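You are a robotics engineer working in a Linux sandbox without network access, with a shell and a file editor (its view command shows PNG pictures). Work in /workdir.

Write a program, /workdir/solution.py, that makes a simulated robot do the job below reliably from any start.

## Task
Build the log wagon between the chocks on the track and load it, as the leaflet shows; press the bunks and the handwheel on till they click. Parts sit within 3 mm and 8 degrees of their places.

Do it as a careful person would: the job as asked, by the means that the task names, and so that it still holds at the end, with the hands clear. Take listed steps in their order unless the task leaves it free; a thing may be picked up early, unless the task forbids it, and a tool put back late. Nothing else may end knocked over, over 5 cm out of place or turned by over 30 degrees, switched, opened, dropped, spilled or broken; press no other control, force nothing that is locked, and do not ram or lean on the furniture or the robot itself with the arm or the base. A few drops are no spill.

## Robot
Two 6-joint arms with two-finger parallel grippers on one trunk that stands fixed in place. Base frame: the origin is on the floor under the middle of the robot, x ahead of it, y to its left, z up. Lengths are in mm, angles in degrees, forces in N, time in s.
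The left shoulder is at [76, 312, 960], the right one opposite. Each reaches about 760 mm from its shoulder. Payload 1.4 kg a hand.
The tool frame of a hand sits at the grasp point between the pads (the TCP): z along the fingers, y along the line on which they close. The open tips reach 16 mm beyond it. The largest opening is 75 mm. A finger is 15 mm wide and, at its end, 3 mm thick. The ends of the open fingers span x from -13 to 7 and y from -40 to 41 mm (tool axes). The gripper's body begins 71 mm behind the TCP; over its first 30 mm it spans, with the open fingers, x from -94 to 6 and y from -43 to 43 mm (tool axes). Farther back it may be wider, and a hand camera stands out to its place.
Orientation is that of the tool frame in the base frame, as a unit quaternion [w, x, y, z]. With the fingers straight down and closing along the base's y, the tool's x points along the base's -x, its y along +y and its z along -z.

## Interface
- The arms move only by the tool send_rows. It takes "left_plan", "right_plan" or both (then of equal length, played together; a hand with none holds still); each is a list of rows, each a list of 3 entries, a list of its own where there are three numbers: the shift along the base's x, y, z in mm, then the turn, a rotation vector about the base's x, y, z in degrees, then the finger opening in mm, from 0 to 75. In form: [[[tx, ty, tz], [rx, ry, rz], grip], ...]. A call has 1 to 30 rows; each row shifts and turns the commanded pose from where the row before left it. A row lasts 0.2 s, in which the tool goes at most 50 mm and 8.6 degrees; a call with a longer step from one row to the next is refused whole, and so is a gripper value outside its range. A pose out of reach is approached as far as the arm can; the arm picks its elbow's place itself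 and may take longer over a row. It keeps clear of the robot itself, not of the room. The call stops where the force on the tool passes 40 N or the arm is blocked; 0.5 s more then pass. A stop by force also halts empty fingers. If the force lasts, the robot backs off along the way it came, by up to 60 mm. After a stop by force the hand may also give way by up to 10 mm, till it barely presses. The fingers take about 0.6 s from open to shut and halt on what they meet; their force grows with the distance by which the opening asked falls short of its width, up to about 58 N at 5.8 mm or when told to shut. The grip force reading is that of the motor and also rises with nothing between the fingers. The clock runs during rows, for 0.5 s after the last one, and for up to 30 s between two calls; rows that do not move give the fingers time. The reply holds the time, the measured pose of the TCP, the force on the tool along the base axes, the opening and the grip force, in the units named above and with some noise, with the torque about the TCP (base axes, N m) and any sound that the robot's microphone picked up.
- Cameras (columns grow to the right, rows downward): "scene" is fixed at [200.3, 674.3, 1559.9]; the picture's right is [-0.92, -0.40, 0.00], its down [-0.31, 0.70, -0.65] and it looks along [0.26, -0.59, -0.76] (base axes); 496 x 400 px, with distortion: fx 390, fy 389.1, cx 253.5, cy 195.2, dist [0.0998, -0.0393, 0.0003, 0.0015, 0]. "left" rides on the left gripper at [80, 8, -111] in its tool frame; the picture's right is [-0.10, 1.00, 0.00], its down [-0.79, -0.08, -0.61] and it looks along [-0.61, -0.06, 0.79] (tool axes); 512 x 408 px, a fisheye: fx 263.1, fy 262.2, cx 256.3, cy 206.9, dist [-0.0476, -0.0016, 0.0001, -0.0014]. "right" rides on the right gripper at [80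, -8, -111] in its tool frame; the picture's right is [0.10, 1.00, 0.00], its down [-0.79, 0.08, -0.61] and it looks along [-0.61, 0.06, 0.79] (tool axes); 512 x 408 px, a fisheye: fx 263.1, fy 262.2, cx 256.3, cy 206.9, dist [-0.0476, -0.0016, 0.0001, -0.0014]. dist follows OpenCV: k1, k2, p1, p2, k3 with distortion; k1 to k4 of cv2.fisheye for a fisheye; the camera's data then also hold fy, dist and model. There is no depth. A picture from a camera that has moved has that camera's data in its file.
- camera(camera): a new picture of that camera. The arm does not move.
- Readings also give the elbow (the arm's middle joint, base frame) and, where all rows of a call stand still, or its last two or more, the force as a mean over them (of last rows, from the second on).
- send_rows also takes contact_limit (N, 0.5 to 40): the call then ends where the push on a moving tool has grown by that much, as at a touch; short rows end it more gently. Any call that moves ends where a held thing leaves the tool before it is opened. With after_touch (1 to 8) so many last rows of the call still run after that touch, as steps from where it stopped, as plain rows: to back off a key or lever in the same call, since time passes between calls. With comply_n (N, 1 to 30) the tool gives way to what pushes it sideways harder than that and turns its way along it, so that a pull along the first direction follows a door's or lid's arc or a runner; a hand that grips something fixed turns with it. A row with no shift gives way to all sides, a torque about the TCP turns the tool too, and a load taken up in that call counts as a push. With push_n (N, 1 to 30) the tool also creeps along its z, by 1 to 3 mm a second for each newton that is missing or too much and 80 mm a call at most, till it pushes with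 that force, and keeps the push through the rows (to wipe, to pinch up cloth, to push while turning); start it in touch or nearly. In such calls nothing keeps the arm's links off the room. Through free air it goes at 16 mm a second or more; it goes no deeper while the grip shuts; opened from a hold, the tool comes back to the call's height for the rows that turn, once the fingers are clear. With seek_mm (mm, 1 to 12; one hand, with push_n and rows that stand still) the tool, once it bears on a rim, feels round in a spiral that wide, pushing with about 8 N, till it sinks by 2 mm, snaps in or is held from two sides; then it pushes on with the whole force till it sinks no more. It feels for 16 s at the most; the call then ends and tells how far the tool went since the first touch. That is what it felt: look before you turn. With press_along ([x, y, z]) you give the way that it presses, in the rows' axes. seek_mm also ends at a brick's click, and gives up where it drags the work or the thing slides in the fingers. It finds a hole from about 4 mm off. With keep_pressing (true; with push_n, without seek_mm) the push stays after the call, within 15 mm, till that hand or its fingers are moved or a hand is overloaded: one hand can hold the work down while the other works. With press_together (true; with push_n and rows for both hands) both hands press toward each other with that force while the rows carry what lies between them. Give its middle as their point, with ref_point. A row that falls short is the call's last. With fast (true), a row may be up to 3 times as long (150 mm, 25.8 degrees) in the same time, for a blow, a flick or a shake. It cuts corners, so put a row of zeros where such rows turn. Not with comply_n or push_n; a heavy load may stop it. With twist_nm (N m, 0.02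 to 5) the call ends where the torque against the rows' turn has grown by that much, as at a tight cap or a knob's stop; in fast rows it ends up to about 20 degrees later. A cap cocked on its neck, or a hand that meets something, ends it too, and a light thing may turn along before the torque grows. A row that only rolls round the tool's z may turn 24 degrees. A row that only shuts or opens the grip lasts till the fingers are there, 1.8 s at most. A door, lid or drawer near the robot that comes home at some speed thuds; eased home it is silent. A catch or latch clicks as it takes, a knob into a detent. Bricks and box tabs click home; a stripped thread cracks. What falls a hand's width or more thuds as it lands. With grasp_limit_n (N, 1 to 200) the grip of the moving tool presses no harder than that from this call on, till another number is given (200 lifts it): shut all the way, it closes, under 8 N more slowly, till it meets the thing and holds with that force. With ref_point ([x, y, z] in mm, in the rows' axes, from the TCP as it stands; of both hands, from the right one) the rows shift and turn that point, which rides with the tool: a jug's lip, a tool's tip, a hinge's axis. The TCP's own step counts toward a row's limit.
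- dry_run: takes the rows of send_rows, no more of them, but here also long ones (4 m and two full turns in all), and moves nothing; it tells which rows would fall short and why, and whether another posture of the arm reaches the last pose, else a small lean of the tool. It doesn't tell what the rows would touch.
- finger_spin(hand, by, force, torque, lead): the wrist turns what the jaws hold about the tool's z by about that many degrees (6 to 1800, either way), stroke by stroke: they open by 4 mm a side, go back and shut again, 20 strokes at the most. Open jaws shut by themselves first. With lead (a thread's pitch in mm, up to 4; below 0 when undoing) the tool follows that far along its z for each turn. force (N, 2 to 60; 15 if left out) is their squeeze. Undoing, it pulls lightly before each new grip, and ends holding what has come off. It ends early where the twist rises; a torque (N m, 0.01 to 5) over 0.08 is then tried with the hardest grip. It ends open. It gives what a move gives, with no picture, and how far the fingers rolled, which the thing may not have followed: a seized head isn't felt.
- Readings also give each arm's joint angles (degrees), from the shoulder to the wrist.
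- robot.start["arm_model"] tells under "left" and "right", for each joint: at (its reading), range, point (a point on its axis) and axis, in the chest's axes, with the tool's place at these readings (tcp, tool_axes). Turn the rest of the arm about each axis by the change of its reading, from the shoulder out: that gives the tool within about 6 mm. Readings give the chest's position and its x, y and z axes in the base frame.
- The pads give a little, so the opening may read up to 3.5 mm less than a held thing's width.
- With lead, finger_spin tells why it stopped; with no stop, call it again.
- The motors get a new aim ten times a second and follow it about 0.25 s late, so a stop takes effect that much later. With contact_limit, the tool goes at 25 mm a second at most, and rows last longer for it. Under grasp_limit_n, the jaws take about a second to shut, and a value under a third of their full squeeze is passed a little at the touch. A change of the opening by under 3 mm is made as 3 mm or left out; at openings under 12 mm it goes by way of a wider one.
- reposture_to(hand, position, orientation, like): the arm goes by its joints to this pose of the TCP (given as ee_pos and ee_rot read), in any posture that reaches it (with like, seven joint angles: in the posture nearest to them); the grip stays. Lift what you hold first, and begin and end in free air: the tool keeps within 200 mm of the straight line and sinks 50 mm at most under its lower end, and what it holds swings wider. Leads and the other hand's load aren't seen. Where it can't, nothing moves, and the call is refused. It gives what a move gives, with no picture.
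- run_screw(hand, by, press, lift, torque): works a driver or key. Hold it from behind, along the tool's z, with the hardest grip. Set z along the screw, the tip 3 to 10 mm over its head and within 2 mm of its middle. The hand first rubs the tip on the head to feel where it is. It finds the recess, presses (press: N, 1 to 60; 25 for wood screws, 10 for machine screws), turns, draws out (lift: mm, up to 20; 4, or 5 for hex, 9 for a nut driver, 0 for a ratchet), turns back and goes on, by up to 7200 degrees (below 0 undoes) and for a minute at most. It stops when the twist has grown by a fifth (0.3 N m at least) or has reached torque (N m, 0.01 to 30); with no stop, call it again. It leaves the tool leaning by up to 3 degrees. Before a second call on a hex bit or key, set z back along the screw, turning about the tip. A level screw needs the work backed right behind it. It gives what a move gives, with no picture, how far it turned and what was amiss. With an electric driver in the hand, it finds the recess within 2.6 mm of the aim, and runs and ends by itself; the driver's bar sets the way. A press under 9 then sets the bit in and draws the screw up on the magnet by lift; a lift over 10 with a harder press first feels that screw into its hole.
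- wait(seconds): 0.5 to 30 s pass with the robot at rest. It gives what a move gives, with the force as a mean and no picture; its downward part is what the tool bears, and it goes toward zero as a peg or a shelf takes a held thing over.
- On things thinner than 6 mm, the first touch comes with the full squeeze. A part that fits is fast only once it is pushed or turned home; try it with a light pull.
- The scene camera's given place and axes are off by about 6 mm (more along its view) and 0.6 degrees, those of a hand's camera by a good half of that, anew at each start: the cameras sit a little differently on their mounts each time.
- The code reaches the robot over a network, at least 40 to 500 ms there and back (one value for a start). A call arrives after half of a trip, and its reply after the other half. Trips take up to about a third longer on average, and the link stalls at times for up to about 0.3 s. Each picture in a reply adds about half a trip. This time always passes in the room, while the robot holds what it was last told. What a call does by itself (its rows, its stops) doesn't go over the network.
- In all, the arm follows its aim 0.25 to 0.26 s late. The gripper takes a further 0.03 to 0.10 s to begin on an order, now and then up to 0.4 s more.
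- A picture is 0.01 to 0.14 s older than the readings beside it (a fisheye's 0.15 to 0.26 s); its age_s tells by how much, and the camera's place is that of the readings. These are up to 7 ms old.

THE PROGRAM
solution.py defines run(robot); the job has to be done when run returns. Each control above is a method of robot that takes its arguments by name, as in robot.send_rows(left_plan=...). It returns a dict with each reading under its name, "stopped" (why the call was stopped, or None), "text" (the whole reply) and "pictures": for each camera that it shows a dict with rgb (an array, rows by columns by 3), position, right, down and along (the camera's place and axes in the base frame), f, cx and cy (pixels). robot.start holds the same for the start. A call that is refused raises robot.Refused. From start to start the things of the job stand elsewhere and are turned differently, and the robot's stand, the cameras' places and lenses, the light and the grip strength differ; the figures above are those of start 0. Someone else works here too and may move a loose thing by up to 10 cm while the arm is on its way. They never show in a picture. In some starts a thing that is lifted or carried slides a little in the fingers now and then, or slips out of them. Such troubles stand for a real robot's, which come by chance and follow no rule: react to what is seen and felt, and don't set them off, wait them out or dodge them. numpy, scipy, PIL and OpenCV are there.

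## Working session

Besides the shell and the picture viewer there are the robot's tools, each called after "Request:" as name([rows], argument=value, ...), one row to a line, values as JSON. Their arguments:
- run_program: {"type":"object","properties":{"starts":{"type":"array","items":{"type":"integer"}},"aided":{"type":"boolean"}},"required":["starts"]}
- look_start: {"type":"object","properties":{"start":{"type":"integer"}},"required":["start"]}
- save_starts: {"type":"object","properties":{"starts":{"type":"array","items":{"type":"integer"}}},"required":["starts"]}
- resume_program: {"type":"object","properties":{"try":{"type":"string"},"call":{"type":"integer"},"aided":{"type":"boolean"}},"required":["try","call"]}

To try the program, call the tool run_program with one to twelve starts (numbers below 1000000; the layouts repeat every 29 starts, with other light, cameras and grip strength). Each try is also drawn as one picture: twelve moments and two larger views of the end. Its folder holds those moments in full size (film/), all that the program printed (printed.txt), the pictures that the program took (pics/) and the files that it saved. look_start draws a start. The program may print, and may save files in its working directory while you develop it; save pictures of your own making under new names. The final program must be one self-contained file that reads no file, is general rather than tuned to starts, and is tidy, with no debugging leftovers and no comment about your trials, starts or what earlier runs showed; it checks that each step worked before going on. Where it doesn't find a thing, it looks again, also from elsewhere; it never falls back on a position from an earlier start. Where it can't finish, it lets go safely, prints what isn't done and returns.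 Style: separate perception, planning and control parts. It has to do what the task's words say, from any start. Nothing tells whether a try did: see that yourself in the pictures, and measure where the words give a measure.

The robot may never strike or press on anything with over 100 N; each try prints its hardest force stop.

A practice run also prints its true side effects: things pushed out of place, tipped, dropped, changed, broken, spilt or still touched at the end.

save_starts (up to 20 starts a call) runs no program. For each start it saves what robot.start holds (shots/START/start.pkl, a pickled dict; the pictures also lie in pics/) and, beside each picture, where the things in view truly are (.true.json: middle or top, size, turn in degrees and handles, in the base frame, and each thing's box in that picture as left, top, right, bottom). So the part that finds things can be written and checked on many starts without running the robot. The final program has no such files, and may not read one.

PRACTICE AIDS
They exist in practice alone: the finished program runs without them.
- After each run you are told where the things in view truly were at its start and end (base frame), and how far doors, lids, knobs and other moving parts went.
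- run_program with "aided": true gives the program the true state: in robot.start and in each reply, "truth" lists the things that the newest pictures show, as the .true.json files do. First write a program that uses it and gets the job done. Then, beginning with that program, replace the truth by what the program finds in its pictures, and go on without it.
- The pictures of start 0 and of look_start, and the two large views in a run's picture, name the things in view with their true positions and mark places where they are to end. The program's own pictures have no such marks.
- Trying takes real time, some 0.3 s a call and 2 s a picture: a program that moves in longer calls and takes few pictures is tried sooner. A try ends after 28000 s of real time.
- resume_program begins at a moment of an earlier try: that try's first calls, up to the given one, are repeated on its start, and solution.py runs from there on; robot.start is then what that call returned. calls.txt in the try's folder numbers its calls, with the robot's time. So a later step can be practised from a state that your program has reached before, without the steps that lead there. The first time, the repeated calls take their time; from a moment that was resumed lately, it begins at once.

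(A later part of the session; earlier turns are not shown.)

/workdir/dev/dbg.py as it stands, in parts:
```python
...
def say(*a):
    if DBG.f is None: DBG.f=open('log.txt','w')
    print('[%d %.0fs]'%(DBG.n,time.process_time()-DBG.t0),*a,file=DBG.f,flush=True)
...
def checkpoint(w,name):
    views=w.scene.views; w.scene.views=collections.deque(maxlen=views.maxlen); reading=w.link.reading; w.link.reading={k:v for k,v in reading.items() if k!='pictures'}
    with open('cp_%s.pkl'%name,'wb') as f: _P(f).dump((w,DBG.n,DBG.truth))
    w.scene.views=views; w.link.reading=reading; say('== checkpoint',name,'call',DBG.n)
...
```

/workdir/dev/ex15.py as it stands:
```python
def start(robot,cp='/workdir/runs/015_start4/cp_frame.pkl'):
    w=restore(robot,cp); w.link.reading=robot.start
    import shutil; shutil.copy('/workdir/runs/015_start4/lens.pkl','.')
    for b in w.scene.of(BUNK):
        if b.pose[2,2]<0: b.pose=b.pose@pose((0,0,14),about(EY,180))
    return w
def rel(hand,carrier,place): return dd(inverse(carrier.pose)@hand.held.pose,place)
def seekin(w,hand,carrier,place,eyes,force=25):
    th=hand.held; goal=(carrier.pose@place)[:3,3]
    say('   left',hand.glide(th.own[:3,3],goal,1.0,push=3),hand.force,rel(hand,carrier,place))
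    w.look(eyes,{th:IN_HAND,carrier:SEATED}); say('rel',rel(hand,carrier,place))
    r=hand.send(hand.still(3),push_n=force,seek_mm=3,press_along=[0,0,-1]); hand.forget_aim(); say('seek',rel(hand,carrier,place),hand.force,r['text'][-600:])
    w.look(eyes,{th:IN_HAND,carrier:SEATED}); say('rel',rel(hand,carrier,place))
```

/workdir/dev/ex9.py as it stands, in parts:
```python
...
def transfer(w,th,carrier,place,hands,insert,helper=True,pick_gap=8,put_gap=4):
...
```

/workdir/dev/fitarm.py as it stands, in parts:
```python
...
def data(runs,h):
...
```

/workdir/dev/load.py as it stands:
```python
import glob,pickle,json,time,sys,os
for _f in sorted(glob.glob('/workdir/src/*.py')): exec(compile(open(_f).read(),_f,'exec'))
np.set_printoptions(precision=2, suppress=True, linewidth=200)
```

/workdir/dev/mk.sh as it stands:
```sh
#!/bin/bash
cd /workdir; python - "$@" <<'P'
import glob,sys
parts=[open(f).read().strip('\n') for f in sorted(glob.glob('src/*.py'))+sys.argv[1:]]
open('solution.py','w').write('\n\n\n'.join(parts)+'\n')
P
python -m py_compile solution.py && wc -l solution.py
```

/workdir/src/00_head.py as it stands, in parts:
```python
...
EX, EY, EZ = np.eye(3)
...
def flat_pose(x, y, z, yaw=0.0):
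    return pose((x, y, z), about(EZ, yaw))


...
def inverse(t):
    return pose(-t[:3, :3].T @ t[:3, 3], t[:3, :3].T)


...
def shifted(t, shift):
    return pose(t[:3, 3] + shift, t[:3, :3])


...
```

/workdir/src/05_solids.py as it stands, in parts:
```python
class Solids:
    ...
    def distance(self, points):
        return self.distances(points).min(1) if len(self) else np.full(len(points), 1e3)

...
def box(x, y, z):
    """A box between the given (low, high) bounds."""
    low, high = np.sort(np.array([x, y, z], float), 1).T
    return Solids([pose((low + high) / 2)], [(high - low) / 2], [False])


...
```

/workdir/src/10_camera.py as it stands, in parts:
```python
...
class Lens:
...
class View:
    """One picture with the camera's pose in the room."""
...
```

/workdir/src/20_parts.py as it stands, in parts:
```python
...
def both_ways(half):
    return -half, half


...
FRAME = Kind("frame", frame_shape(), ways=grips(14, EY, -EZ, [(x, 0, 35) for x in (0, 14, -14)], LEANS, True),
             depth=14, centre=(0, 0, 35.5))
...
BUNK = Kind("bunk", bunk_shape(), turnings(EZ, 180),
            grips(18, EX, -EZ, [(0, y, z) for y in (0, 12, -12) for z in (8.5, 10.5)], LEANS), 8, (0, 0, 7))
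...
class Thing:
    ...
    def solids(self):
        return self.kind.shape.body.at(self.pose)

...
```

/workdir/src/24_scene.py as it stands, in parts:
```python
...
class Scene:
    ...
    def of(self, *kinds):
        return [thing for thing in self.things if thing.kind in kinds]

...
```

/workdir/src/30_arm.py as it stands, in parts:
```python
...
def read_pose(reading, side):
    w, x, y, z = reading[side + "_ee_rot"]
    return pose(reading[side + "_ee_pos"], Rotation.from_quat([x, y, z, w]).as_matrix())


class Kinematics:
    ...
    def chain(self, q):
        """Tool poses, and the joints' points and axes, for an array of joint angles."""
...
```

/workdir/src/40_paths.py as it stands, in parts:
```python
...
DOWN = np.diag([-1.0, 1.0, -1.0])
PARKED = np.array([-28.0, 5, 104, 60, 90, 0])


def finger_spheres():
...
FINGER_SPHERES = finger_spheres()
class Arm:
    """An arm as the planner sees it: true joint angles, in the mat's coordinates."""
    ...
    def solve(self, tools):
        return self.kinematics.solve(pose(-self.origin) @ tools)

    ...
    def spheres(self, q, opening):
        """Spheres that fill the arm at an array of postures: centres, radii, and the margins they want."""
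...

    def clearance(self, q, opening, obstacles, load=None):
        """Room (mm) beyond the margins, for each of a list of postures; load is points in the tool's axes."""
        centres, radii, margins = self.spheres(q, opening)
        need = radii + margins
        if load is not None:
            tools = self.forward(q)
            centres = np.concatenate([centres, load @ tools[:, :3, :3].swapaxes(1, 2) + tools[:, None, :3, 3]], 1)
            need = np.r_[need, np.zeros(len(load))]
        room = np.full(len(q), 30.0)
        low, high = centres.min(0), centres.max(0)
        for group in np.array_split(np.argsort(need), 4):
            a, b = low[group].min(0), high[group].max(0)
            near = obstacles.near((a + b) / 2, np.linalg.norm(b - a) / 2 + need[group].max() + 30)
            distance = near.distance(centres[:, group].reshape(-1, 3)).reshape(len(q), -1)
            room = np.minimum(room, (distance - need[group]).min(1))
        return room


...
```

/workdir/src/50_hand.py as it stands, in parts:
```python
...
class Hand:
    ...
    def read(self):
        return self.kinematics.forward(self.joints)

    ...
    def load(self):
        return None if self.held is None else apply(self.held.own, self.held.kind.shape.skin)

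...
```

Request:
run_program(starts=[4])

```text
start 4: the program ran to its end; ended at 36 s after 160 calls; force stops 0; side effects: none; picture: runs/026_start4/film.png
truly, at the start (base frame, mm): wheelset middle [292.0, -56.0, 764.0], turned 33.0 degrees; wheelset middle [310.0, -160.0, 768.0], turned -88.0 degrees; wagon frame middle [401.0, 402.0, 785.0], turned -5.0 degrees; knuckle coupler middle [426.0, 312.0, 756.0], turned -95.0 degrees; knuckle coupler middle [490.0, 286.0, 756.0], turned -42.0 degrees; stake middle [272.0, 325.0, 783.0], turned -95.0 degrees; stake middle [309.0, 321.0, 783.0], turned -95.0 degrees; stake middle [346.0, 318.0, 783.0], turned -95.0 degrees; stake middle [383.0, 315.0, 783.0], turned -95.0 degrees; log middle [506.0, -169.0, 765.0], turned -88.0 degrees; log middle [450.0, -170.0, 765.0], turned -88.0 degrees; log middle [394.0, -172.0, 765.0], turned -88.0 degrees; log bunk middle [272.0, -230.0, 757.0], turned 98.0 degrees; log bunk middle [313.0, -292.0, 755.0], turned 78.0 degrees; brake handwheel middle [627.0, 332.0, 748.0], turned -155.0 degrees; chocked track middle [435.0, 100.0, 758.0], turned -90.0 degrees
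truly, at the end (base frame, mm): wheelset middle [292.0, -56.0, 764.0], turned 33.0 degrees; wheelset middle [310.0, -160.0, 768.0], turned -88.0 degrees; wagon frame middle [401.0, 402.0, 785.0], turned -5.0 degrees; knuckle coupler middle [426.0, 312.0, 756.0], turned -95.0 degrees; knuckle coupler middle [490.0, 286.0, 756.0], turned -42.0 degrees; stake middle [272.0, 325.0, 783.0], turned -95.0 degrees; stake middle [309.0, 321.0, 783.0], turned -95.0 degrees; stake middle [346.0, 318.0, 783.0], turned -95.0 degrees; stake middle [383.0, 315.0, 783.0], turned -95.0 degrees; log middle [506.0, -169.0, 765.0], turned -88.0 degrees; log middle [450.0, -170.0, 765.0], turned -88.0 degrees; log middle [394.0, -172.0, 765.0], turned -88.0 degrees; log bunk middle [272.0, -230.0, 757.0], turned 98.0 degrees; log bunk middle [313.0, -292.0, 755.0], turned 78.0 degrees; brake handwheel middle [627.0, 332.0, 748.0], turned -155.0 degrees; chocked track middle [435.0, 100.0, 758.0], turned -90.0 degrees
```

```bash
cd /workdir; cat runs/026_start4/log.txt | cut -c1-600
```

```text
[0 0s] every row is in reach
[0 0s] right hand would fall short: row 21, 22, 23, 24, 25, 26, 27, 28 (row 21: the arm would meet the robot's body; short by 13.0 mm and 0.0 degrees; no clear posture reaches the last pose from here)
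[0 0s] right hand would fall short: row 25, 26, 27, 28 (row 25: the arm would meet the robot's body; short by 4.0 mm and 0.0 degrees; no clear posture reaches the last pose from here)
[0 0s] every row is in reach
[0 0s] right hand would fall short: row 27, 28 (row 27: the arm would meet the robot's body; short by 5.0 mm and 0.0 degrees; no clear posture reaches the last pose from here; it does with the tool turned by [0.0, 30.0, 0.0] degrees about the base axes)
[0 0s] every row is in reach
[0 0s] left hand would fall short: row 11, 12, 13, 14, 15, 16, 17, 18, 19, 20, 21, 22, 23, 24, 25, 26, 27, 28 (row 11: the arm would meet the robot's body; short by 8.0 mm and 0.0 degrees; no clear posture reaches the last pose from here)
[0 0s] left hand would fall short: row 9, 10, 11, 12, 13, 14, 15, 16, 17, 18, 19, 20, 21, 22, 23, 24, 25, 26, 27, 28 (row 9: the arm would meet the other arm; short by 4.0 mm and 0.0 degrees; another posture of the arm reaches the last pose)
[0 0s] left hand would fall short: row 1, 2, 3, 4, 5, 6, 7, 8, 9, 10, 11, 12, 13, 14, 15, 16, 17, 18, 19, 20, 21, 22, 23, 24, 25, 26, 27, 28 (row 1: the arm would meet the other arm; short by 178.0 mm and 35.0 degrees; no clear posture reaches the last pose from here)
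[0 0s] left hand would fall short: row 1, 2, 3, 4, 5, 6, 7, 8, 9, 10, 11, 12, 13, 14, 15, 16, 17, 18, 19, 20, 21, 22, 23, 24, 25, 26, 27, 28 (row 1: the arm would meet the other arm; short by 74.0 mm and 15.0 degrees; another posture of the arm reaches the last pose)
```

```bash
cd /workdir; cat > /tmp/a.py <<'P'
exec(open('/workdir/dev/data.py').read())
import re
st=pickle.load(open('shots/4/start.pkl','rb')); out=pickle.load(open('runs/026_start4/probe.pkl','rb'))
A={s:Arm(st,s) for s in('left','right')}
for s in A: A[s].calibration.mount=inverse(read_pose(st,s))@View(st['pictures'][s],Lens(st['pictures'][s]),75).pose
rows=[]
for side,T,t,sp in out:
    m=re.search(r'\(row (\d+): the arm would meet the (robot|other)[^;]*; short by ([\d.]+)',t)
    if not m:
        if 'every' not in t: pass
        continue
    k=int(m[1])-1
    if k==0: continue
    Tc=shifted(T,(-10*k+float(m[3]))*EX); a=A[side]; q=a.solve(Tc); c,r,mg=a.spheres(q[None],40); c=c[0]
    other=A['left' if side=='right' else 'right']
    if m[2]=='robot':
        d=box((-100,0),(-60,60),(0,1100)).distance(c)-r; i=d.argmin()
        rows.append((side,Tc[:3,3],q,c[i],r[i],i-len(c),d[i]))
    else:
        d=other.solids(other.kinematics.solve(read_pose(st,other.side)),75).distance(c)-r; print('other',side,d.min().round(1),d.argmin()-len(c))
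for r in sorted(rows,key=lambda r:r[3][1]): print(r[0][0],r[1].round(),r[2].round(),r[3].round(),*np.round(r[4:]))
P
python /tmp/a.py
```

```text
other right -0.1 -1
other right 1.0 -1
other left 13.3 -2
other left -21.8 -2
other left 23.4 -2
other left 19.0 -2
r [ 290. -373.  760.] [-40.  19. 169. -40.  46. -47.] [  89. -323. 1010.] 44.0 -12.0 234.0
r [ 233. -357.  830.] [ -45.    3.  144.   51.   48. -118.] [  77. -316. 1013.] 44.0 -12.0 223.0
r [ 222. -411.  760.] [-27.  10. 152.  16.  84. -78.] [  87. -313. 1012.] 44.0 -12.0 224.0
r [ 298. -405.  760.] [-20.  11. 161. -25.  99.  14.] [  89. -310. 1012.] 44.0 -12.0 222.0
r [ 290. -351.  760.] [-10.  10. 154.  -4.  99.  23.] [  89. -305. 1012.] 44.0 -12.0 217.0
r [ 247. -344.  980.] [ 13. -52. 144.  48. 129.  38.] [  39. -304.  993.] 44.0 -12.0 204.0
r [ 169. -264.  900.] [ 15. -45. 149.  60.  79. -37.] [  44. -304.  998.] 44.0 -12.0 204.0
r [ 245. -236.  830.] [-22.  -4. 162.  22.  27. -90.] [  68. -303. 1118.] 44.0 -10.0 209.0
r [ 170. -272.  980.] [  7. -56. 136.  71.  81. -16.] [  36. -303.  989.] 44.0 -12.0 201.0
r [ 324. -267.  830.] [  9. -14. 164. -14.  94.   5.] [  43. -303. 1114.] 44.0 -10.0 203.0
r [ 271. -246.  830.] [  3. -22. 164.   6.  68. -31.] [  20. -302. 1107.] 44.0 -10.0 199.0
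r [ 164. -310.  980.] [  9. -31. 127.  84.  90. -40.] [  53. -301. 1005.] 44.0 -12.0 203.0
r [ 287. -289.  980.] [ 18. -56. 152.  28. 115.  16.] [  62. -299. 1136.] 44.0 -4.0 206.0
r [ 325. -273.  830.] [ 17. -12. 171. -30. 112.  17.] [  69. -297. 1012.] 44.0 -12.0 203.0
r [ 268. -222.  830.] [ -5. -22. 175. -15.  47. -38.] [  22. -297. 1108.] 44.0 -10.0 194.0
r [ 224. -254.  830.] [ 17.  -4. 144.  37.  90.  -7.] [  73. -296. 1066.] 44.0 -11.0 203.0
r [ 270. -318.  900.] [ -5. -25. 143.  38.  90.  -1.] [  12. -296. 1103.] 44.0 -10.0 192.0
r [ 243. -304.  830.] [-30. -11. 156.  34.  44. -89.] [  52. -295. 1116.] 44.0 -10.0 197.0
r [ 319. -284.  760.] [  9.  12. 164. -33. 103.  17.] [  91. -295. 1012.] 44.0 -12.0 208.0
r [ 218. -315.  900.] [ -6. -29. 143.  52.  97.  25.] [   4. -294. 1099.] 44.0 -10.0 190.0
r [ 237. -262.  760.] [ 15.   7. 156.   8.  84. -37.] [  86. -293. 1013.] 44.0 -12.0 204.0
r [ 315. -289.  760.] [ 13.  13. 166. -35. 113.  28.] [  91. -293. 1012.] 44.0 -12.0 206.0
r [ 224. -336.  900.] [ -4. -39. 150.  46. 108.  36.] [ -52. -293. 1125.] 44.0 -9.0 190.0
r [ 218. -343.  830.] [-20. -16. 153.  40.  70. -83.] [  38. -292. 1113.] 44.0 -10.0 191.0
r [ 296. -181.  760.] [ 24.  16. 169. -49.  83.  -7.] [  92. -286. 1011.] 44.0 -12.0 200.0
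r [ 180. -384.  830.] [-32. -16. 154.  36.  87. -25.] [  27. -279. 1163.] 44.0 -9.0 185.0
r [ 321. -220.  760.] [ 26.  16. 164. -38. 111.  24.] [ 104. -278. 1062.] 44.0 -11.0 198.0
r [ 223. -188.  830.] [ 28. -20. 158.  19.  74. -34.] [ 108. -275. 1123.] 44.0 -5.0 198.0
r [ 288. -297.  980.] [ -7. -59. 154.  26.  77.  -7.] [-145. -273. 1095.] 44.0 -8.0 174.0
r [ 213. -229.  830.] [ 26. -16. 154.  30.  85. -23.] [ 126. -268. 1130.] 44.0 -5.0 201.0
r [ 293. -162.  830.] [ 29. -12. 162. -12.  85.  -5.] [ 122. -266. 1109.] 44.0 -5.0 196.0
r [ 230. -418.  830.] [-36. -22. 161.  12.  87.  -6.] [  12. -265. 1156.] 44.0 -9.0 168.0
r [ 187. -352.  830.] [-24. -30. 161.  34.  81. -30.] [ -19. -265. 1143.] 44.0 -9.0 165.0
r [ 266. -224.  900.] [-13. -47. 171.   8.  36. -36.] [-108. -261. 1140.] 44.0 -8.0 161.0
r [ 287. -310.  980.] [-13. -60. 154.  25.  73.  -9.] [-143. -253. 1092.] 44.0 -8.0 154.0
r [ 197. -416.  830.] [-55. -22. 159.  27.  62. -59.] [  26. -252. 1156.] 44.0 -9.0 157.0
r [ 194. -252.  900.] [ -40.  -28.  157.   72.   31. -113.] [  -2. -249. 1146.] 44.0 -9.0 150.0
r [ 324. -179.  830.] [ 34.  -3. 153.  -5. 115.  30.] [ 151. -237. 1115.] 44.0 -5.0 189.0
r [278. -93. 900.] [ 45. -25. 172. -35.  93.   1.] [ 126. -234. 1029.] 44.0 -3.0 171.0
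r [ 297. -158.  760.] [ 40.  24. 170. -61. 109.  17.] [ 157. -219. 1101.] 44.0 -6.0 179.0
r [ 193. -306.  900.] [ 31. -51. 155.  60. 129.  66.] [  77. -217.  932.] 17.0 -13.0 158.0
r [244. -66. 830.] [ 42.  -1. 169. -44.  69. -14.] [ 153. -216.  997.] 44.0 -3.0 175.0
r [ 174. -225.  980.] [ 34. -50. 135.  66.  90.   1.] [ 127. -215. 1053.] 13.0 -24.0 187.0
r [ 318. -168.  900.] [ 48. -20. 163. -19. 136.  26.] [ 142. -207. 1048.] 44.0 -3.0 161.0
r [ 325. -147.  830.] [ 48.   5. 164. -39. 131.  28.] [ 147. -205. 1041.] 44.0 -4.0 162.0
r [ 318. -156.  900.] [ 54. -12. 168. -38. 144.  22.] [ 131. -203. 1021.] 44.0 -3.0 150.0
r [ 238. -143.  760.] [ 42.  16. 143.   9.  88. -10.] [ 172. -199. 1130.] 44.0 -6.0 179.0
r [ 195. -276.  900.] [ 27. -42. 150.  59. 116.  62.] [  84. -198.  961.] 17.0 -13.0 144.0
r [295. -57. 830.] [ 53.  21. 169. -79. 107.   6.] [ 139. -194.  955.] 44.0 -3.0 149.0
r [ 187. -163.  830.] [ 50. -15. 153.  28. 103.  41.] [  66. -187.  914.] 17.0 -13.0 126.0
r [ 205. -156.  900.] [ 37. -70. 171.  21.  79.  -7.] [ 146. -174.  969.] 13.0 -29.0 172.0
r [ 288. -250.  760.] [ 20.  11. 153.   2. 113.  57.] [ 181. -171.  828.] 17.0 -13.0 195.0
r [ 182. -335.  900.] [-41. -55. 155.  59.  59. -53.] [ -86. -170. 1113.] 44.0 -8.0 67.0
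r [254.   8. 830.] [ 58.  23. 164. -77.  92.   1.] [ 140. -170.  953.] 44.0 -3.0 134.0
r [298. -26. 830.] [ 64.  37.  98.  62. 137. 111.] [ 124. -169. 1130.] 44.0 -9.0 124.0
r [ 289. -149.  760.] [ 32.  21. 136.  13.  97.  35.] [ 177. -151.  858.] 17.0 -13.0 182.0
r [308. -24. 830.] [ 54.  13. 132.   0. 112.  29.] [ 173. -142. 1115.] 44.0 -5.0 148.0
r [297.  40. 830.] [ 64.  22. 145. -47. 115.  14.] [ 143. -133. 1071.] 44.0 -5.0 117.0
r [ 179. -112.  900.] [ 57. -34. 151.  27.  88.  -2.] [ 129. -131.  968.] 13.0 -24.0 134.0
r [ 174. -218.  900.] [ 85. -33. 154.  69. 143. 101.] [  75. -127. 1024.] 36.0 -1.0 65.0
r [ 196. -149.  830.] [ 51.  -7. 147.  34. 107.  69.] [  78. -118.  917.] 17.0 -13.0 80.0
r [321.   9. 830.] [ 69.  35. 109.  28. 154.  82.] [ 136. -105. 1144.] 44.0 -7.0 106.0
r [297.  79. 830.] [ 63.  27. 114.   5. 110.  26.] [ 160. -105. 1136.] 44.0 -6.0 126.0
r [308.  79. 900.] [ 71.  19. 132. -35. 135.  19.] [ 129. -103. 1099.] 44.0 -5.0 92.0
r [279.  77. 760.] [ 64.  35. 128. -27. 103.  14.] [ 159. -101. 1091.] 44.0 -6.0 120.0
r [188. -68. 830.] [ 61.   6. 133.  31. 101.  49.] [  76. -100.  924.] 17.0 -13.0 69.0
r [222. -38. 900.] [ 48. -17. 173. -49.  69.  -6.] [164. -96. 928.] 13.0 -24.0 155.0
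r [240. 145. 760.] [ 68.  40. 115. -18.  90.   0.] [ 143.  -94. 1123.] 44.0 -7.0 105.0
r [287. 129. 900.] [ 71.  21. 127. -34. 122.  13.] [ 131.  -89. 1100.] 44.0 -5.0 90.0
r [200. -22. 830.] [ 67.  10. 130.  23. 108.  46.] [ 80. -72. 903.] 17.0 -13.0 64.0
r [175.  14. 760.] [ 64.  34. 114.  31.  92.  63.] [ 82.   4. 877.] 17.0 -13.0 65.0
l [338. -26. 760.] [ 62.  45. 138. -62. 130.  20.] [ 138.  151. 1111.] 44.0 -9.0 122.0
l [324. 101. 830.] [ 60.  16. 148. -19. 151.  50.] [ 144.  154. 1083.] 44.0 -5.0 128.0
l [311.  39. 830.] [ 54.  10. 146. -21. 113.  21.] [ 153.  172. 1102.] 44.0 -5.0 145.0
l [225.  60. 830.] [ 53.  -3. 149.  -0.  83. -10.] [ 154.  175. 1088.] 44.0 -4.0 148.0
l [312. 211. 830.] [ 41.  -0. 152.   6. 138.  61.] [ 151.  222. 1111.] 44.0 -5.0 177.0
l [281. 215. 760.] [ 20.  17. 143.  11.  93.  18.] [  93.  288. 1011.] 44.0 -12.0 202.0
l [297. 219. 760.] [ 12.  15. 171. -49.  76. -15.] [  93.  293. 1011.] 44.0 -12.0 207.0
l [318. 209. 830.] [ 19. -10. 173. -38.  89.  -0.] [  70.  297. 1012.] 44.0 -12.0 203.0
l [325. 355. 830.] [-23.  -9. 173. -37.  66. -17.] [  56.  298. 1117.] 44.0 -10.0 201.0
l [270. 293. 760.] [  3.  13. 149.   9.  87. -17.] [  92.  299. 1012.] 44.0 -12.0 211.0
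l [244. 284. 830.] [  5.  -8. 148.  31.  90.  -2.] [  58.  300. 1117.] 44.0 -10.0 204.0
```

```bash
cd /workdir; cat > /tmp/a.py <<'P'
exec(open('/workdir/dev/data.py').read())
import re
st=pickle.load(open('shots/4/start.pkl','rb')); out=pickle.load(open('runs/026_start4/probe.pkl','rb'))
A={s:Arm(st,s) for s in('left','right')}
for s in A: A[s].calibration.mount=inverse(read_pose(st,s))@View(st['pictures'][s],Lens(st['pictures'][s]),75).pose
print(A['right'].kinematics.points,A['right'].kinematics.limits,A['right'].kinematics.straight)
def seg(c,a,b):
    u=np.clip((c-a)@(b-a)/((b-a)@(b-a)),0,1); return np.linalg.norm(c-a-u[:,None]*(b-a),axis=1)
def feats(a,T):
    q=a.solve(T); c,r,mg=a.spheres(q[None],40); c=c[0]; _,P,ax=a.kinematics.chain(q)
    keep=np.r_[np.arange(len(c)-12),len(c)-3,len(c)-2,len(c)-1]; c=c[keep]; r=r[keep]
    b=P[0]*[1,1,0]
    f=[(seg(c,P[1],P[2])-r),(seg(c,b+[0,0,880],b+[0,0,1000])-r),(seg(c,np.array([-20,-330,900.]),np.array([-20,330,900.]))-r),(seg(c,np.array([-20,0,600.]),np.array([-20,0,1100.]))-r)]
    return q,[x.min() for x in f],[x.argmin()-len(c) for x in f]
B=[];Fr=[]
for side,T,t,sp in out:
    m=re.search(r'\(row (\d+): the arm would meet the (robot|other)[^;]*; short by ([\d.]+)',t); a=A[side]
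    m2=re.search(r'row (\d+)',t); k=int(m2[1])-1 if m2 else 28
    for j in range(0,k,2):
        if sp[j]>3: Fr.append(feats(a,shifted(T,-10*j*EX)))
    if m and m[2]=='robot' and k>0: B.append(feats(a,shifted(T,(-10*k+float(m[3]))*EX)))
for q,f,i in sorted(B,key=lambda b:b[1][0]): print(q.round().astype(int),np.round(f).astype(int),i)
pickle.dump((B,Fr),open('/tmp/bf.pkl','wb'))
P
python /tmp/a.py | sed 's/np.int64(\([-0-9]*\))/\1/g'
```

```text
[[  60.22 -299.78  919.3 ]
 [  74.61 -285.97  960.2 ]
 [ 128.69 -234.25 1213.4 ]
 [ 310.62  -60.08 1226.8 ]
 [ 339.61  -32.36 1153.1 ]
 [ 311.42  -59.78 1117.5 ]] [[-148.  173.]
 [ -88.  118.]
 [   2.  175.]
 [ -88.   88.]
 [   2.  178.]
 [-118.  118.]] 13.770074029818787
[ 34 -50 135  66  90   1] [ 33  25 148 247] [-4, -4, -4, -15]
[ -5 -22 175 -15  47 -38] [ 37  43 157 305] [-3, -3, -3, -3]
[  7 -56 136  71  81 -16] [ 41  37 137 280] [-4, -4, -4, -15]
[ 48 -17 173 -49  69  -6] [ 43  52 138 193] [-3, -3, -3, -30]
[-41 -55 155  59  59 -53] [ 44  60  83 316] [-15, -15, -4, -3]
[ -6 -29 143  52  97  25] [ 44  49 147 277] [-4, -4, -4, -4]
[ 19 -10 173 -38  89   0] [ 44  57 160 276] [-3, -3, -3, -3]
[ 31 -51 155  60 129  66] [ 45  61  85 221] [-19, -19, -4, -4]
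[ -5 -25 143  38  90  -1] [ 46  64 158 338] [-4, -4, -4, -4]
[ -4 -39 150  46 108  36] [ 47  60 136 270] [-4, -4, -4, -4]
[-23  -9 173 -37  66 -17] [ 47  61 160 341] [-3, -3, -3, -3]
[ 57 -34 151  27  88  -2] [ 47  65 126 182] [-4, -4, -4, -25]
[ 13 -52 144  48 129  38] [ 48  62 151 278] [-4, -4, -4, -4]
[ 17  -4 144  37  90  -7] [ 48  65 152 309] [-4, -4, -4, -15]
[ -40  -28  157   72   31 -113] [ 49  59 146 294] [-15, -15, -15, -39]
[ 18 -56 152  28 115  16] [ 49  69 155 271] [-4, -4, -4, -3]
[  5  -8 148  31  90  -2] [ 49  63 146 329] [-4, -4, -4, -4]
[ 85 -33 154  69 143 101] [ 49  65  29 123] [-19, -19, -4, -1]
[ -7 -59 154  26  77  -7] [ 50  69 157 286] [-4, -4, -4, -3]
[ 15 -45 149  60  79 -37] [ 51  63 138 266] [-15, -4, -4, -30]
[ 45 -25 172 -35  93   1] [ 51  53 150 232] [-3, -3, -3, -3]
[-13 -60 154  25  73  -9] [ 51  71 155 289] [-4, -4, -4, -3]
[ 12  15 171 -49  76 -15] [ 52  76 164 295] [-3, -3, -3, -3]
[ 17 -12 171 -30 112  17] [ 53  65 171 282] [-3, -3, -3, -3]
[-13 -47 171   8  36 -36] [ 55  40 166 301] [-3, -3, -3, -3]
[ 37 -70 171  21  79  -7] [ 55  25 121 226] [-3, -3, -4, -30]
[ 27 -42 150  59 116  62] [ 58  76 103 206] [-19, -19, -4, -4]
[-32 -16 154  36  87 -25] [ 58  66  98 377] [-4, -4, -4, -4]
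[ 40  24 170 -61 109  17] [ 59  84 141 237] [-3, -3, -3, -3]
[ 24  16 169 -49  83  -7] [ 61  86 166 274] [-3, -3, -3, -3]
[ 42  -1 169 -44  69 -14] [ 62  81 154 222] [-3, -3, -3, -25]
[ 53  21 169 -79 107   6] [ 62  88 124 207] [-3, -3, -3, -3]
[-40  19 169 -40  46 -47] [ 63  88 155 381] [-3, -3, -3, -3]
[ 26 -16 154  30  85 -23] [ 63  70 150 277] [-4, -4, -4, -3]
[  9 -31 127  84  90 -40] [ 64  77 176 296] [-91, -40, -96, -30]
[-24 -30 161  34  81 -30] [ 64  60  85 346] [-4, -4, -4, -3]
[ 54 -12 168 -38 144  22] [ 67  78 149 205] [-3, -3, -3, -2]
[-36 -22 161  12  87  -6] [ 72  59 114 364] [-4, -4, -4, -4]
[ 13  13 166 -35 113  28] [ 74 100 189 294] [-3, -3, -3, -4]
[  9  12 164 -33 103  17] [ 80 107 198 311] [-3, -3, -3, -4]
[  9 -14 164 -14  94   5] [ 81  91 186 305] [-3, -3, -4, -3]
[ 58  23 164 -77  92   1] [ 81 109 125 189] [-3, -3, -3, -3]
[ 26  16 164 -38 111  24] [ 82 110 185 272] [-3, -3, -3, -4]
[  3 -22 164   6  68 -31] [ 82  86 175 311] [-3, -3, -4, -3]
[ 48   5 164 -39 131  28] [ 83 106 161 218] [-3, -3, -3, -3]
[ 48 -20 163 -19 136  26] [ 84  89 176 219] [-3, -3, -3, -3]
[-22  -4 162  22  27 -90] [ 87 105 190 318] [-3, -3, -12, -39]
[ 29 -12 162 -12  85  -5] [ 90 101 186 265] [-3, -3, -4, -3]
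[ 50 -15 153  28 103  41] [ 91  96  70 189] [-4, -4, -4, -4]
[-20  11 161 -25  99  14] [ 94 122 203 367] [-3, -3, -4, -4]
[-55 -22 159  27  62 -59] [ 99 103 125 392] [-3, -3, -4, -3]
[ 28 -20 158  19  74 -34] [102  98 178 255] [-4, -4, -4, -30]
[-20 -16 153  40  70 -83] [106 114 186 352] [-15, -15, -15, -30]
[-30 -11 156  34  44 -89] [108 118 194 356] [-12, -15, -15, -39]
[ 15   7 156   8  84 -37] [110 113 185 316] [-3, -4, -4, -3]
[-10  10 154  -4  99  23] [118 112 194 332] [-3, -4, -4, -4]
[ -45    3  144   51   48 -118] [119 134 196 390] [-30, -25, -15, -39]
[ 20  11 153   2 113  57] [121 152 196 247] [-3, -3, -4, -4]
[ 34  -3 153  -5 115  30] [121 142 185 248] [-3, -3, -4, -4]
[ 41   0 152   6 138  61] [124 147 192 229] [-3, -3, -4, -4]
[  3  13 149   9  87 -17] [124 105 180 365] [-4, -4, -4, -19]
[-27  10 152  16  84 -78] [124 154 218 410] [-3, -15, -15, -30]
[ 53  -3 149   0  83 -10] [134 142 180 200] [-3, -4, -4, -3]
[ 20  17 143  11  93  18] [134 119 180 282] [-4, -4, -4, -4]
[ 42  16 143   9  88 -10] [135 119 184 247] [-4, -4, -4, -15]
[ 60  16 148 -19 151  50] [138 175 169 176] [-3, -3, -3, -3]
[ 51  -7 147  34 107  69] [141 151  83 136] [-3, -19, -4, -4]
[ 54  10 146 -21 113  21] [144 178 190 198] [-3, -3, -4, -3]
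[ 64  22 145 -47 115  14] [145 188 156 161] [-3, -3, -3, -3]
[ 62  45 138 -62 130  20] [165 212 154 168] [-3, -3, -3, -3]
[ 61   6 133  31 101  49] [169 184  82 122] [-4, -4, -4, -4]
[ 32  21 136  13  97  35] [170 173 184 231] [-3, -4, -4, -4]
[ 54  13 132   0 112  29] [177 229 180 193] [-3, -3, -4, -4]
[ 71  19 132 -35 135  19] [178 234 169 132] [-3, -3, -3, -3]
[ 67  10 130  23 108  46] [183 212  83 106] [-3, -4, -4, -4]
[ 64  35 128 -27 103  14] [186 257 178 172] [-3, -3, -3, -3]
[ 71  21 127 -34 122  13] [187 252 173 131] [-3, -3, -3, -3]
[ 68  40 115 -18  90   0] [204 305 177 168] [-3, -3, -3, -3]
[ 64  34 114  31  92  63] [204 288  88  86] [-3, -4, -4, -4]
[ 63  27 114   5 110  26] [204 300 183 180] [-3, -3, -4, -4]
[ 69  35 109  28 154  82] [207 320 191 172] [-3, -3, -12, -3]
[ 64  37  98  62 137 111] [208 315 191 192] [-3, -34, -4, -4]
```

```bash
cd /workdir; ls runs/024_start4/film | head -20; python - <<'P'
import cv2,glob
f=sorted(glob.glob('/workdir/runs/024_start4/film/*'))
for x in f[-3:]: print(x,cv2.imread(x).shape)
im=cv2.imread('/workdir/runs/024_start4/film.png'); print(im.shape); cv2.imwrite('/workdir/v/a.png',im[-520:])
P
```

```text
00_357s.png
01_357s.png
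02_377s.png
03_377s.png
04_398s.png
05_398s.png
06_420s.png
07_420s.png
08_443s.png
09_443s.png
10_467s.png
11_467s.png
/workdir/runs/024_start4/film/09_443s.png (400, 640, 3)
/workdir/runs/024_start4/film/10_467s.png (400, 640, 3)
/workdir/runs/024_start4/film/11_467s.png (400, 640, 3)
(1000, 1280, 3)
```

View /workdir/v/a.png

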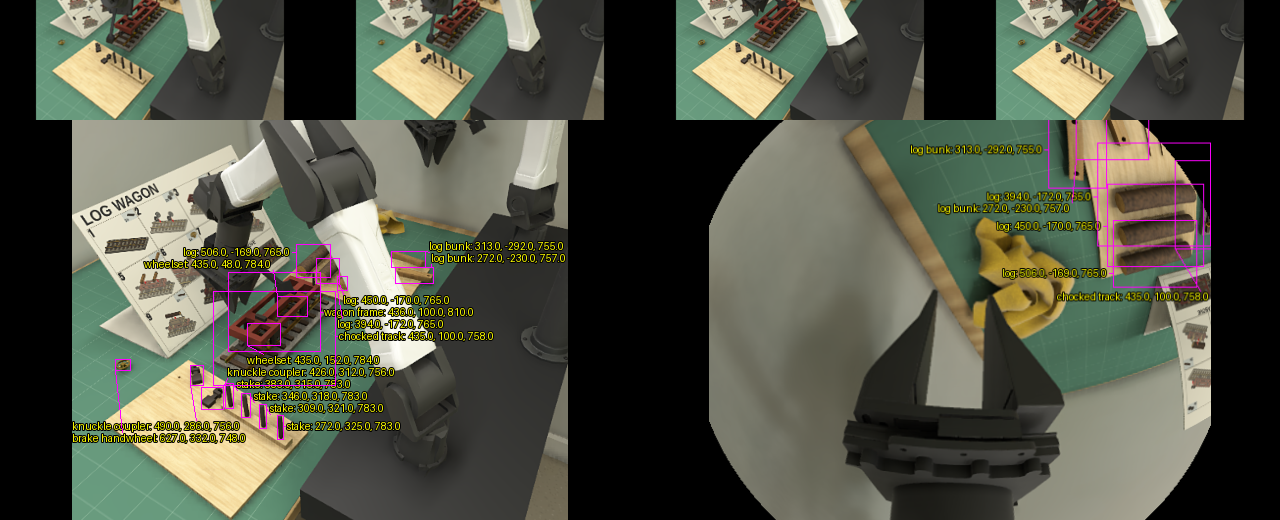

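```bash
cd /workdir; python - <<'P'
s=open('/tmp/a.py').read()
i=s.index('    keep='); j=s.index('    return q,')
s=s[:i]+'''    keep=np.r_[np.arange(len(c)-12),len(c)-3,len(c)-2,len(c)-1]; ca,ra=c,r; c=c[keep]; r=r[keep]
    b=P[0]*[1,1,0]
    f=[(seg(c,P[1],P[2])-r),(seg(c,b+[0,0,880],b+[0,0,970])-r),box((-200,150),(-420,420),(0,893)).distance(c)-r,(seg(ca,np.array([0,0,600.]),np.array([0,0,1500.]))-ra)]
'''+s[j:]
s=s.replace("for q,f,i in sorted(B,key=lambda b:b[1][0]): print","for q,f,i in sorted([b for b in B if b[1][0]>66],key=lambda b:b[1][2]): print")
open('/tmp/a.py','w').write(s)
P
python /tmp/a.py | sed 's/np.int64(\([-0-9]*\))/\1/g' | tail -n +13
```

```text
[-36 -22 161  12  87  -6] [ 72  59 -19 209] [-4, -4, -4, 1]
[ 62  45 138 -62 130  20] [165 212 -14 148] [-3, -3, -3, 4]
[ 67  10 130  23 108  46] [183 212  -7  90] [-3, -4, -4, -4]
[-55 -22 159  27  62 -59] [ 99 117  -3 192] [-3, -15, -15, 1]
[  3 -22 164   6  68 -31] [ 82 100   1 259] [-3, -3, -4, -1]
[ 50 -15 153  28 103  41] [ 91  96   4 181] [-4, -4, -4, -4]
[ 48 -20 163 -19 136  26] [ 84 102   6 207] [-3, -3, -4, 6]
[ 51  -7 147  34 107  69] [141 151   7 124] [-3, -19, -4, -4]
[  3  13 149   9  87 -17] [124 105   7 268] [-4, -4, -4, -3]
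[ 20  17 143  11  93  18] [134 119   7 259] [-4, -4, -4, -2]
[ 26  16 164 -38 111  24] [ 82 110   7 252] [-3, -3, -4, 0]
[ 54  13 132   0 112  29] [177 231   7 175] [-3, -4, -4, -4]
[ 28 -20 158  19  74 -34] [102  98   8 238] [-4, -4, -4, -30]
[ 53  -3 149   0  83 -10] [134 142   9 183] [-3, -4, -4, -19]
[ 32  21 136  13  97  35] [170 173  10 216] [-3, -4, -4, -4]
[  9  12 164 -33 103  17] [ 80 107  10 265] [-3, -3, -4, -3]
[ 63  27 114   5 110  26] [204 303  10 147] [-3, -4, -4, 4]
[ 42  16 143   9  88 -10] [135 119  10 219] [-4, -4, -4, 3]
[ 48   5 164 -39 131  28] [ 83 108  10 205] [-3, -3, -4, 6]
[ 61   6 133  31 101  49] [169 184  10 109] [-4, -4, -15, -4]
[ 15   7 156   8  84 -37] [110 113  11 261] [-3, -4, -4, -3]
[ 13  13 166 -35 113  28] [ 74 100  11 263] [-3, -3, -4, -3]
[ 34  -3 153  -5 115  30] [121 151  11 234] [-3, -3, -4, -4]
[  9 -14 164 -14  94   5] [ 81 101  11 262] [-3, -3, -4, 2]
[ 58  23 164 -77  92   1] [ 81 109  11 173] [-3, -3, -12, 7]
[ 54 -12 168 -38 144  22] [ 67  87  11 189] [-3, -3, -4, 7]
[ 41   0 152   6 138  61] [124 155  12 213] [-3, -3, -4, -4]
[ 71  21 127 -34 122  13] [187 256  12 109] [-3, -3, -4, 5]
[ 54  10 146 -21 113  21] [144 183  12 181] [-3, -3, -4, 6]
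[ 29 -12 162 -12  85  -5] [ 90 112  12 248] [-3, -3, -4, 5]
[ 69  35 109  28 154  82] [207 322  12 121] [-3, -3, -4, 3]
[ 64  37  98  62 137 111] [208 315  12 143] [-3, -34, -4, 3]
[ 60  16 148 -19 151  50] [138 177  13 158] [-3, -3, -4, 6]
[-30 -11 156  34  44 -89] [108 118  13 243] [-12, -15, -4, 1]
[ 64  35 128 -27 103  14] [186 257  13 143] [-3, -3, -4, 4]
[ 71  19 132 -35 135  19] [178 238  14 113] [-3, -3, -4, 6]
[-20  11 161 -25  99  14] [ 94 122  14 279] [-3, -3, -4, -3]
[ 20  11 153   2 113  57] [121 154  14 232] [-3, -3, -4, -4]
[-10  10 154  -4  99  23] [118 112  15 274] [-3, -4, -4, -3]
[ 64  22 145 -47 115  14] [145 188  15 144] [-3, -3, -4, 6]
[ -45    3  144   51   48 -118] [119 134  17 281] [-30, -25, -15, -3]
[-20 -16 153  40  70 -83] [106 114  19 238] [-15, -15, -15, 1]
[-22  -4 162  22  27 -90] [ 87 111  25 262] [-3, -3, -15, 1]
[ 68  40 115 -18  90   0] [204 305  26 124] [-3, -3, -4, 3]
[-27  10 152  16  84 -78] [124 154  31 281] [-3, -15, -15, -3]
```

```bash
cd /workdir; python - <<'P'
s=open('src/40_paths.py').read()
s=s.replace('''PARKED = np.array([-28.0, 5, 104, 60, 90, 0])
''','''PARKED = np.array([-28.0, 5, 104, 60, 90, 0])
PLINTH = box((-200, 164), both_ways(440), (0, 905))
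''')
s=s.replace('''        need = radii + margins
        if load is not None:''','''        need = radii + margins
        room = np.minimum(self._own_room(q, centres - self.origin, need), 30.0)
        if load is not None:''')
s=s.replace('''        room = np.full(len(q), 30.0)
''','')
s=s.replace('''    def clearance(self, q''','''    def _own_room(self, q, centres, need):
        """Room between the hand and the robot's plinth and upper arm."""
        outer = np.r_[2 * len(FINGER_SPHERES):len(need) - 12, -3, -2, -1]
        centres, need = centres[:, outer], need[outer]
        shoulder, elbow = self.kinematics.chain(q)[1][:, 1:3, None].swapaxes(0, 1)
        link = elbow - shoulder
        along = np.clip(((centres - shoulder) * link).sum(2) / (link * link).sum(2), -0.2, 1)
        to_link = np.linalg.norm(centres - shoulder - along[..., None] * link, axis=2) - 58
        return (np.minimum(to_link, PLINTH.distance(centres.reshape(-1, 3)).reshape(len(q), -1)) - need).min(1)

    def clearance(self, q''')
open('src/40_paths.py','w').write(s)
P
cat > /tmp/main.py <<'P'
def run(robot):
    w=start(robot); S=w.scene; L,R=w.hands; F=S.of(FRAME)[0]
    try:
        for b,x in zip(S.of(BUNK),(-52,52)):
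            transfer(w,b,F,flat_pose(x,0,41),[R],seekin)
        checkpoint(w,'bunks')
    except Exception: say(traceback.format_exc())
P
dev/mk.sh dev/dbg.py dev/surv.py dev/ex9.py dev/ex15.py /tmp/main.py
```

```text
1992 solution.py
```

Request:
resume_program(try="015_start4", call=236)

```text
start 4: the program ran to its end; ended at 357 s after 0 calls; force stops 0; side effects: none; picture: runs/027_start4/film.png
truly, at the start (base frame, mm): wheelset middle [292.0, -56.0, 764.0], turned 33.0 degrees; wheelset middle [310.0, -160.0, 768.0], turned -88.0 degrees; wagon frame middle [401.0, 402.0, 785.0], turned -5.0 degrees; knuckle coupler middle [426.0, 312.0, 756.0], turned -95.0 degrees; knuckle coupler middle [490.0, 286.0, 756.0], turned -42.0 degrees; stake middle [272.0, 325.0, 783.0], turned -95.0 degrees; stake middle [309.0, 321.0, 783.0], turned -95.0 degrees; stake middle [346.0, 318.0, 783.0], turned -95.0 degrees; stake middle [383.0, 315.0, 783.0], turned -95.0 degrees; log middle [506.0, -169.0, 765.0], turned -88.0 degrees; log middle [450.0, -170.0, 765.0], turned -88.0 degrees; log middle [394.0, -172.0, 765.0], turned -88.0 degrees; log bunk middle [272.0, -230.0, 757.0], turned 98.0 degrees; log bunk middle [313.0, -292.0, 755.0], turned 78.0 degrees; brake handwheel middle [627.0, 332.0, 748.0], turned -155.0 degrees; chocked track middle [435.0, 100.0, 758.0], turned -90.0 degrees
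truly, at the end (base frame, mm): wheelset middle [435.0, 152.0, 784.0], turned -90.0 degrees; wheelset middle [435.0, 48.0, 784.0], turned -90.0 degrees; wagon frame middle [436.0, 100.0, 810.0], turned -90.0 degrees; knuckle coupler middle [426.0, 312.0, 756.0], turned -95.0 degrees; knuckle coupler middle [490.0, 286.0, 756.0], turned -42.0 degrees; stake middle [272.0, 325.0, 783.0], turned -95.0 degrees; stake middle [309.0, 321.0, 783.0], turned -95.0 degrees; stake middle [346.0, 318.0, 783.0], turned -95.0 degrees; stake middle [383.0, 315.0, 783.0], turned -95.0 degrees; log middle [506.0, -169.0, 765.0], turned -88.0 degrees; log middle [450.0, -170.0, 765.0], turned -88.0 degrees; log middle [394.0, -172.0, 765.0], turned -88.0 degrees; log bunk middle [272.0, -230.0, 757.0], turned 98.0 degrees; log bunk middle [313.0, -292.0, 755.0], turned 78.0 degrees; brake handwheel middle [627.0, 332.0, 748.0], turned -155.0 degrees; chocked track middle [435.0, 100.0, 758.0], turned -90.0 degrees
```

```bash
cd /workdir; grep -v "  look" runs/027_start4/log.txt | cut -c1-260
```

```text
[236 0s] Traceback (most recent call last):
  File "solution.py", line 1990, in run
    transfer(w,b,F,flat_pose(x,0,41),[R],seekin)
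    ~~~~~~~~^^^^^^^^^^^^^^^^^^^^^^^^^^^^^^^^^^^^
  File "solution.py", line 1957, in transfer
    hand,tr=fetch(w,th,carrier,place,hands,pick_gap,put_gap)
            ~~~~~^^^^^^^^^^^^^^^^^^^^^^^^^^^^^^^^^^^^^^^^^^^
  File "solution.py", line 1953, in fetch
    hand=[h for h in hands if h.arm is tr.arm][0]; say('TRANSFER',th.kind.name,hand.side,'cost %.2f'%tr.cost,tr.take.tool[:3,2],tr.put.tool[:3,2])
                                       ^^^^^^
AttributeError: 'NoneType' object has no attribute 'arm'
```

```bash
cd /workdir; cat > /tmp/main.py <<'P'
def run(robot):
    w=start(robot); S=w.scene; L,R=w.hands; F=S.of(FRAME)[0]
    try:
        for b,x in zip(S.of(BUNK),(52,-52)):
            transfer(w,b,F,flat_pose(x,0,41),[R],seekin)
            checkpoint(w,'bunk%d'%x)
    except Exception: say(traceback.format_exc())
P
dev/mk.sh dev/dbg.py dev/surv.py dev/ex9.py dev/ex15.py /tmp/main.py
```

```text
1992 solution.py
```

Request:
resume_program(try="015_start4", call=236)

```text
start 4: the program ran to its end; ended at 357 s after 0 calls; force stops 0; side effects: none; picture: runs/028_start4/film.png
truly, at the start (base frame, mm): wheelset middle [292.0, -56.0, 764.0], turned 33.0 degrees; wheelset middle [310.0, -160.0, 768.0], turned -88.0 degrees; wagon frame middle [401.0, 402.0, 785.0], turned -5.0 degrees; knuckle coupler middle [426.0, 312.0, 756.0], turned -95.0 degrees; knuckle coupler middle [490.0, 286.0, 756.0], turned -42.0 degrees; stake middle [272.0, 325.0, 783.0], turned -95.0 degrees; stake middle [309.0, 321.0, 783.0], turned -95.0 degrees; stake middle [346.0, 318.0, 783.0], turned -95.0 degrees; stake middle [383.0, 315.0, 783.0], turned -95.0 degrees; log middle [506.0, -169.0, 765.0], turned -88.0 degrees; log middle [450.0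, -170.0, 765.0], turned -88.0 degrees; log middle [394.0, -172.0, 765.0], turned -88.0 degrees; log bunk middle [272.0, -230.0, 757.0], turned 98.0 degrees; log bunk middle [313.0, -292.0, 755.0], turned 78.0 degrees; brake handwheel middle [627.0, 332.0, 748.0], turned -155.0 degrees; chocked track middle [435.0, 100.0, 758.0], turned -90.0 degrees
truly, at the end (base frame, mm): wheelset middle [435.0, 152.0, 784.0], turned -90.0 degrees; wheelset middle [435.0, 48.0, 784.0], turned -90.0 degrees; wagon frame middle [436.0, 100.0, 810.0], turned -90.0 degrees; knuckle coupler middle [426.0, 312.0, 756.0], turned -95.0 degrees; knuckle coupler middle [490.0, 286.0, 756.0], turned -42.0 degrees; stake middle [272.0, 325.0, 783.0], turned -95.0 degrees; stake middle [309.0, 321.0, 783.0], turned -95.0 degrees; stake middle [346.0, 318.0, 783.0], turned -95.0 degrees; stake middle [383.0, 315.0, 783.0], turned -95.0 degrees; log middle [506.0, -169.0, 765.0], turned -88.0 degrees; log middle [450.0, -170.0, 765.0], turned -88.0 degrees; log middle [394.0, -172.0, 765.0], turned -88.0 degrees; log bunk middle [272.0, -230.0, 757.0], turned 98.0 degrees; log bunk middle [313.0, -292.0, 755.0], turned 78.0 degrees; brake handwheel middle [627.0, 332.0, 748.0], turned -155.0 degrees; chocked track middle [435.0, 100.0, 758.0], turned -90.0 degrees
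```

```bash
cd /workdir; grep -v "  look" runs/028_start4/log.txt | cut -c1-300
```

```text
[236 0s] Traceback (most recent call last):
  File "solution.py", line 1990, in run
    transfer(w,b,F,flat_pose(x,0,41),[R],seekin)
    ~~~~~~~~^^^^^^^^^^^^^^^^^^^^^^^^^^^^^^^^^^^^
  File "solution.py", line 1957, in transfer
    hand,tr=fetch(w,th,carrier,place,hands,pick_gap,put_gap)
            ~~~~~^^^^^^^^^^^^^^^^^^^^^^^^^^^^^^^^^^^^^^^^^^^
  File "solution.py", line 1953, in fetch
    hand=[h for h in hands if h.arm is tr.arm][0]; say('TRANSFER',th.kind.name,hand.side,'cost %.2f'%tr.cost,tr.take.tool[:3,2],tr.put.tool[:3,2])
                                       ^^^^^^
AttributeError: 'NoneType' object has no attribute 'arm'
```

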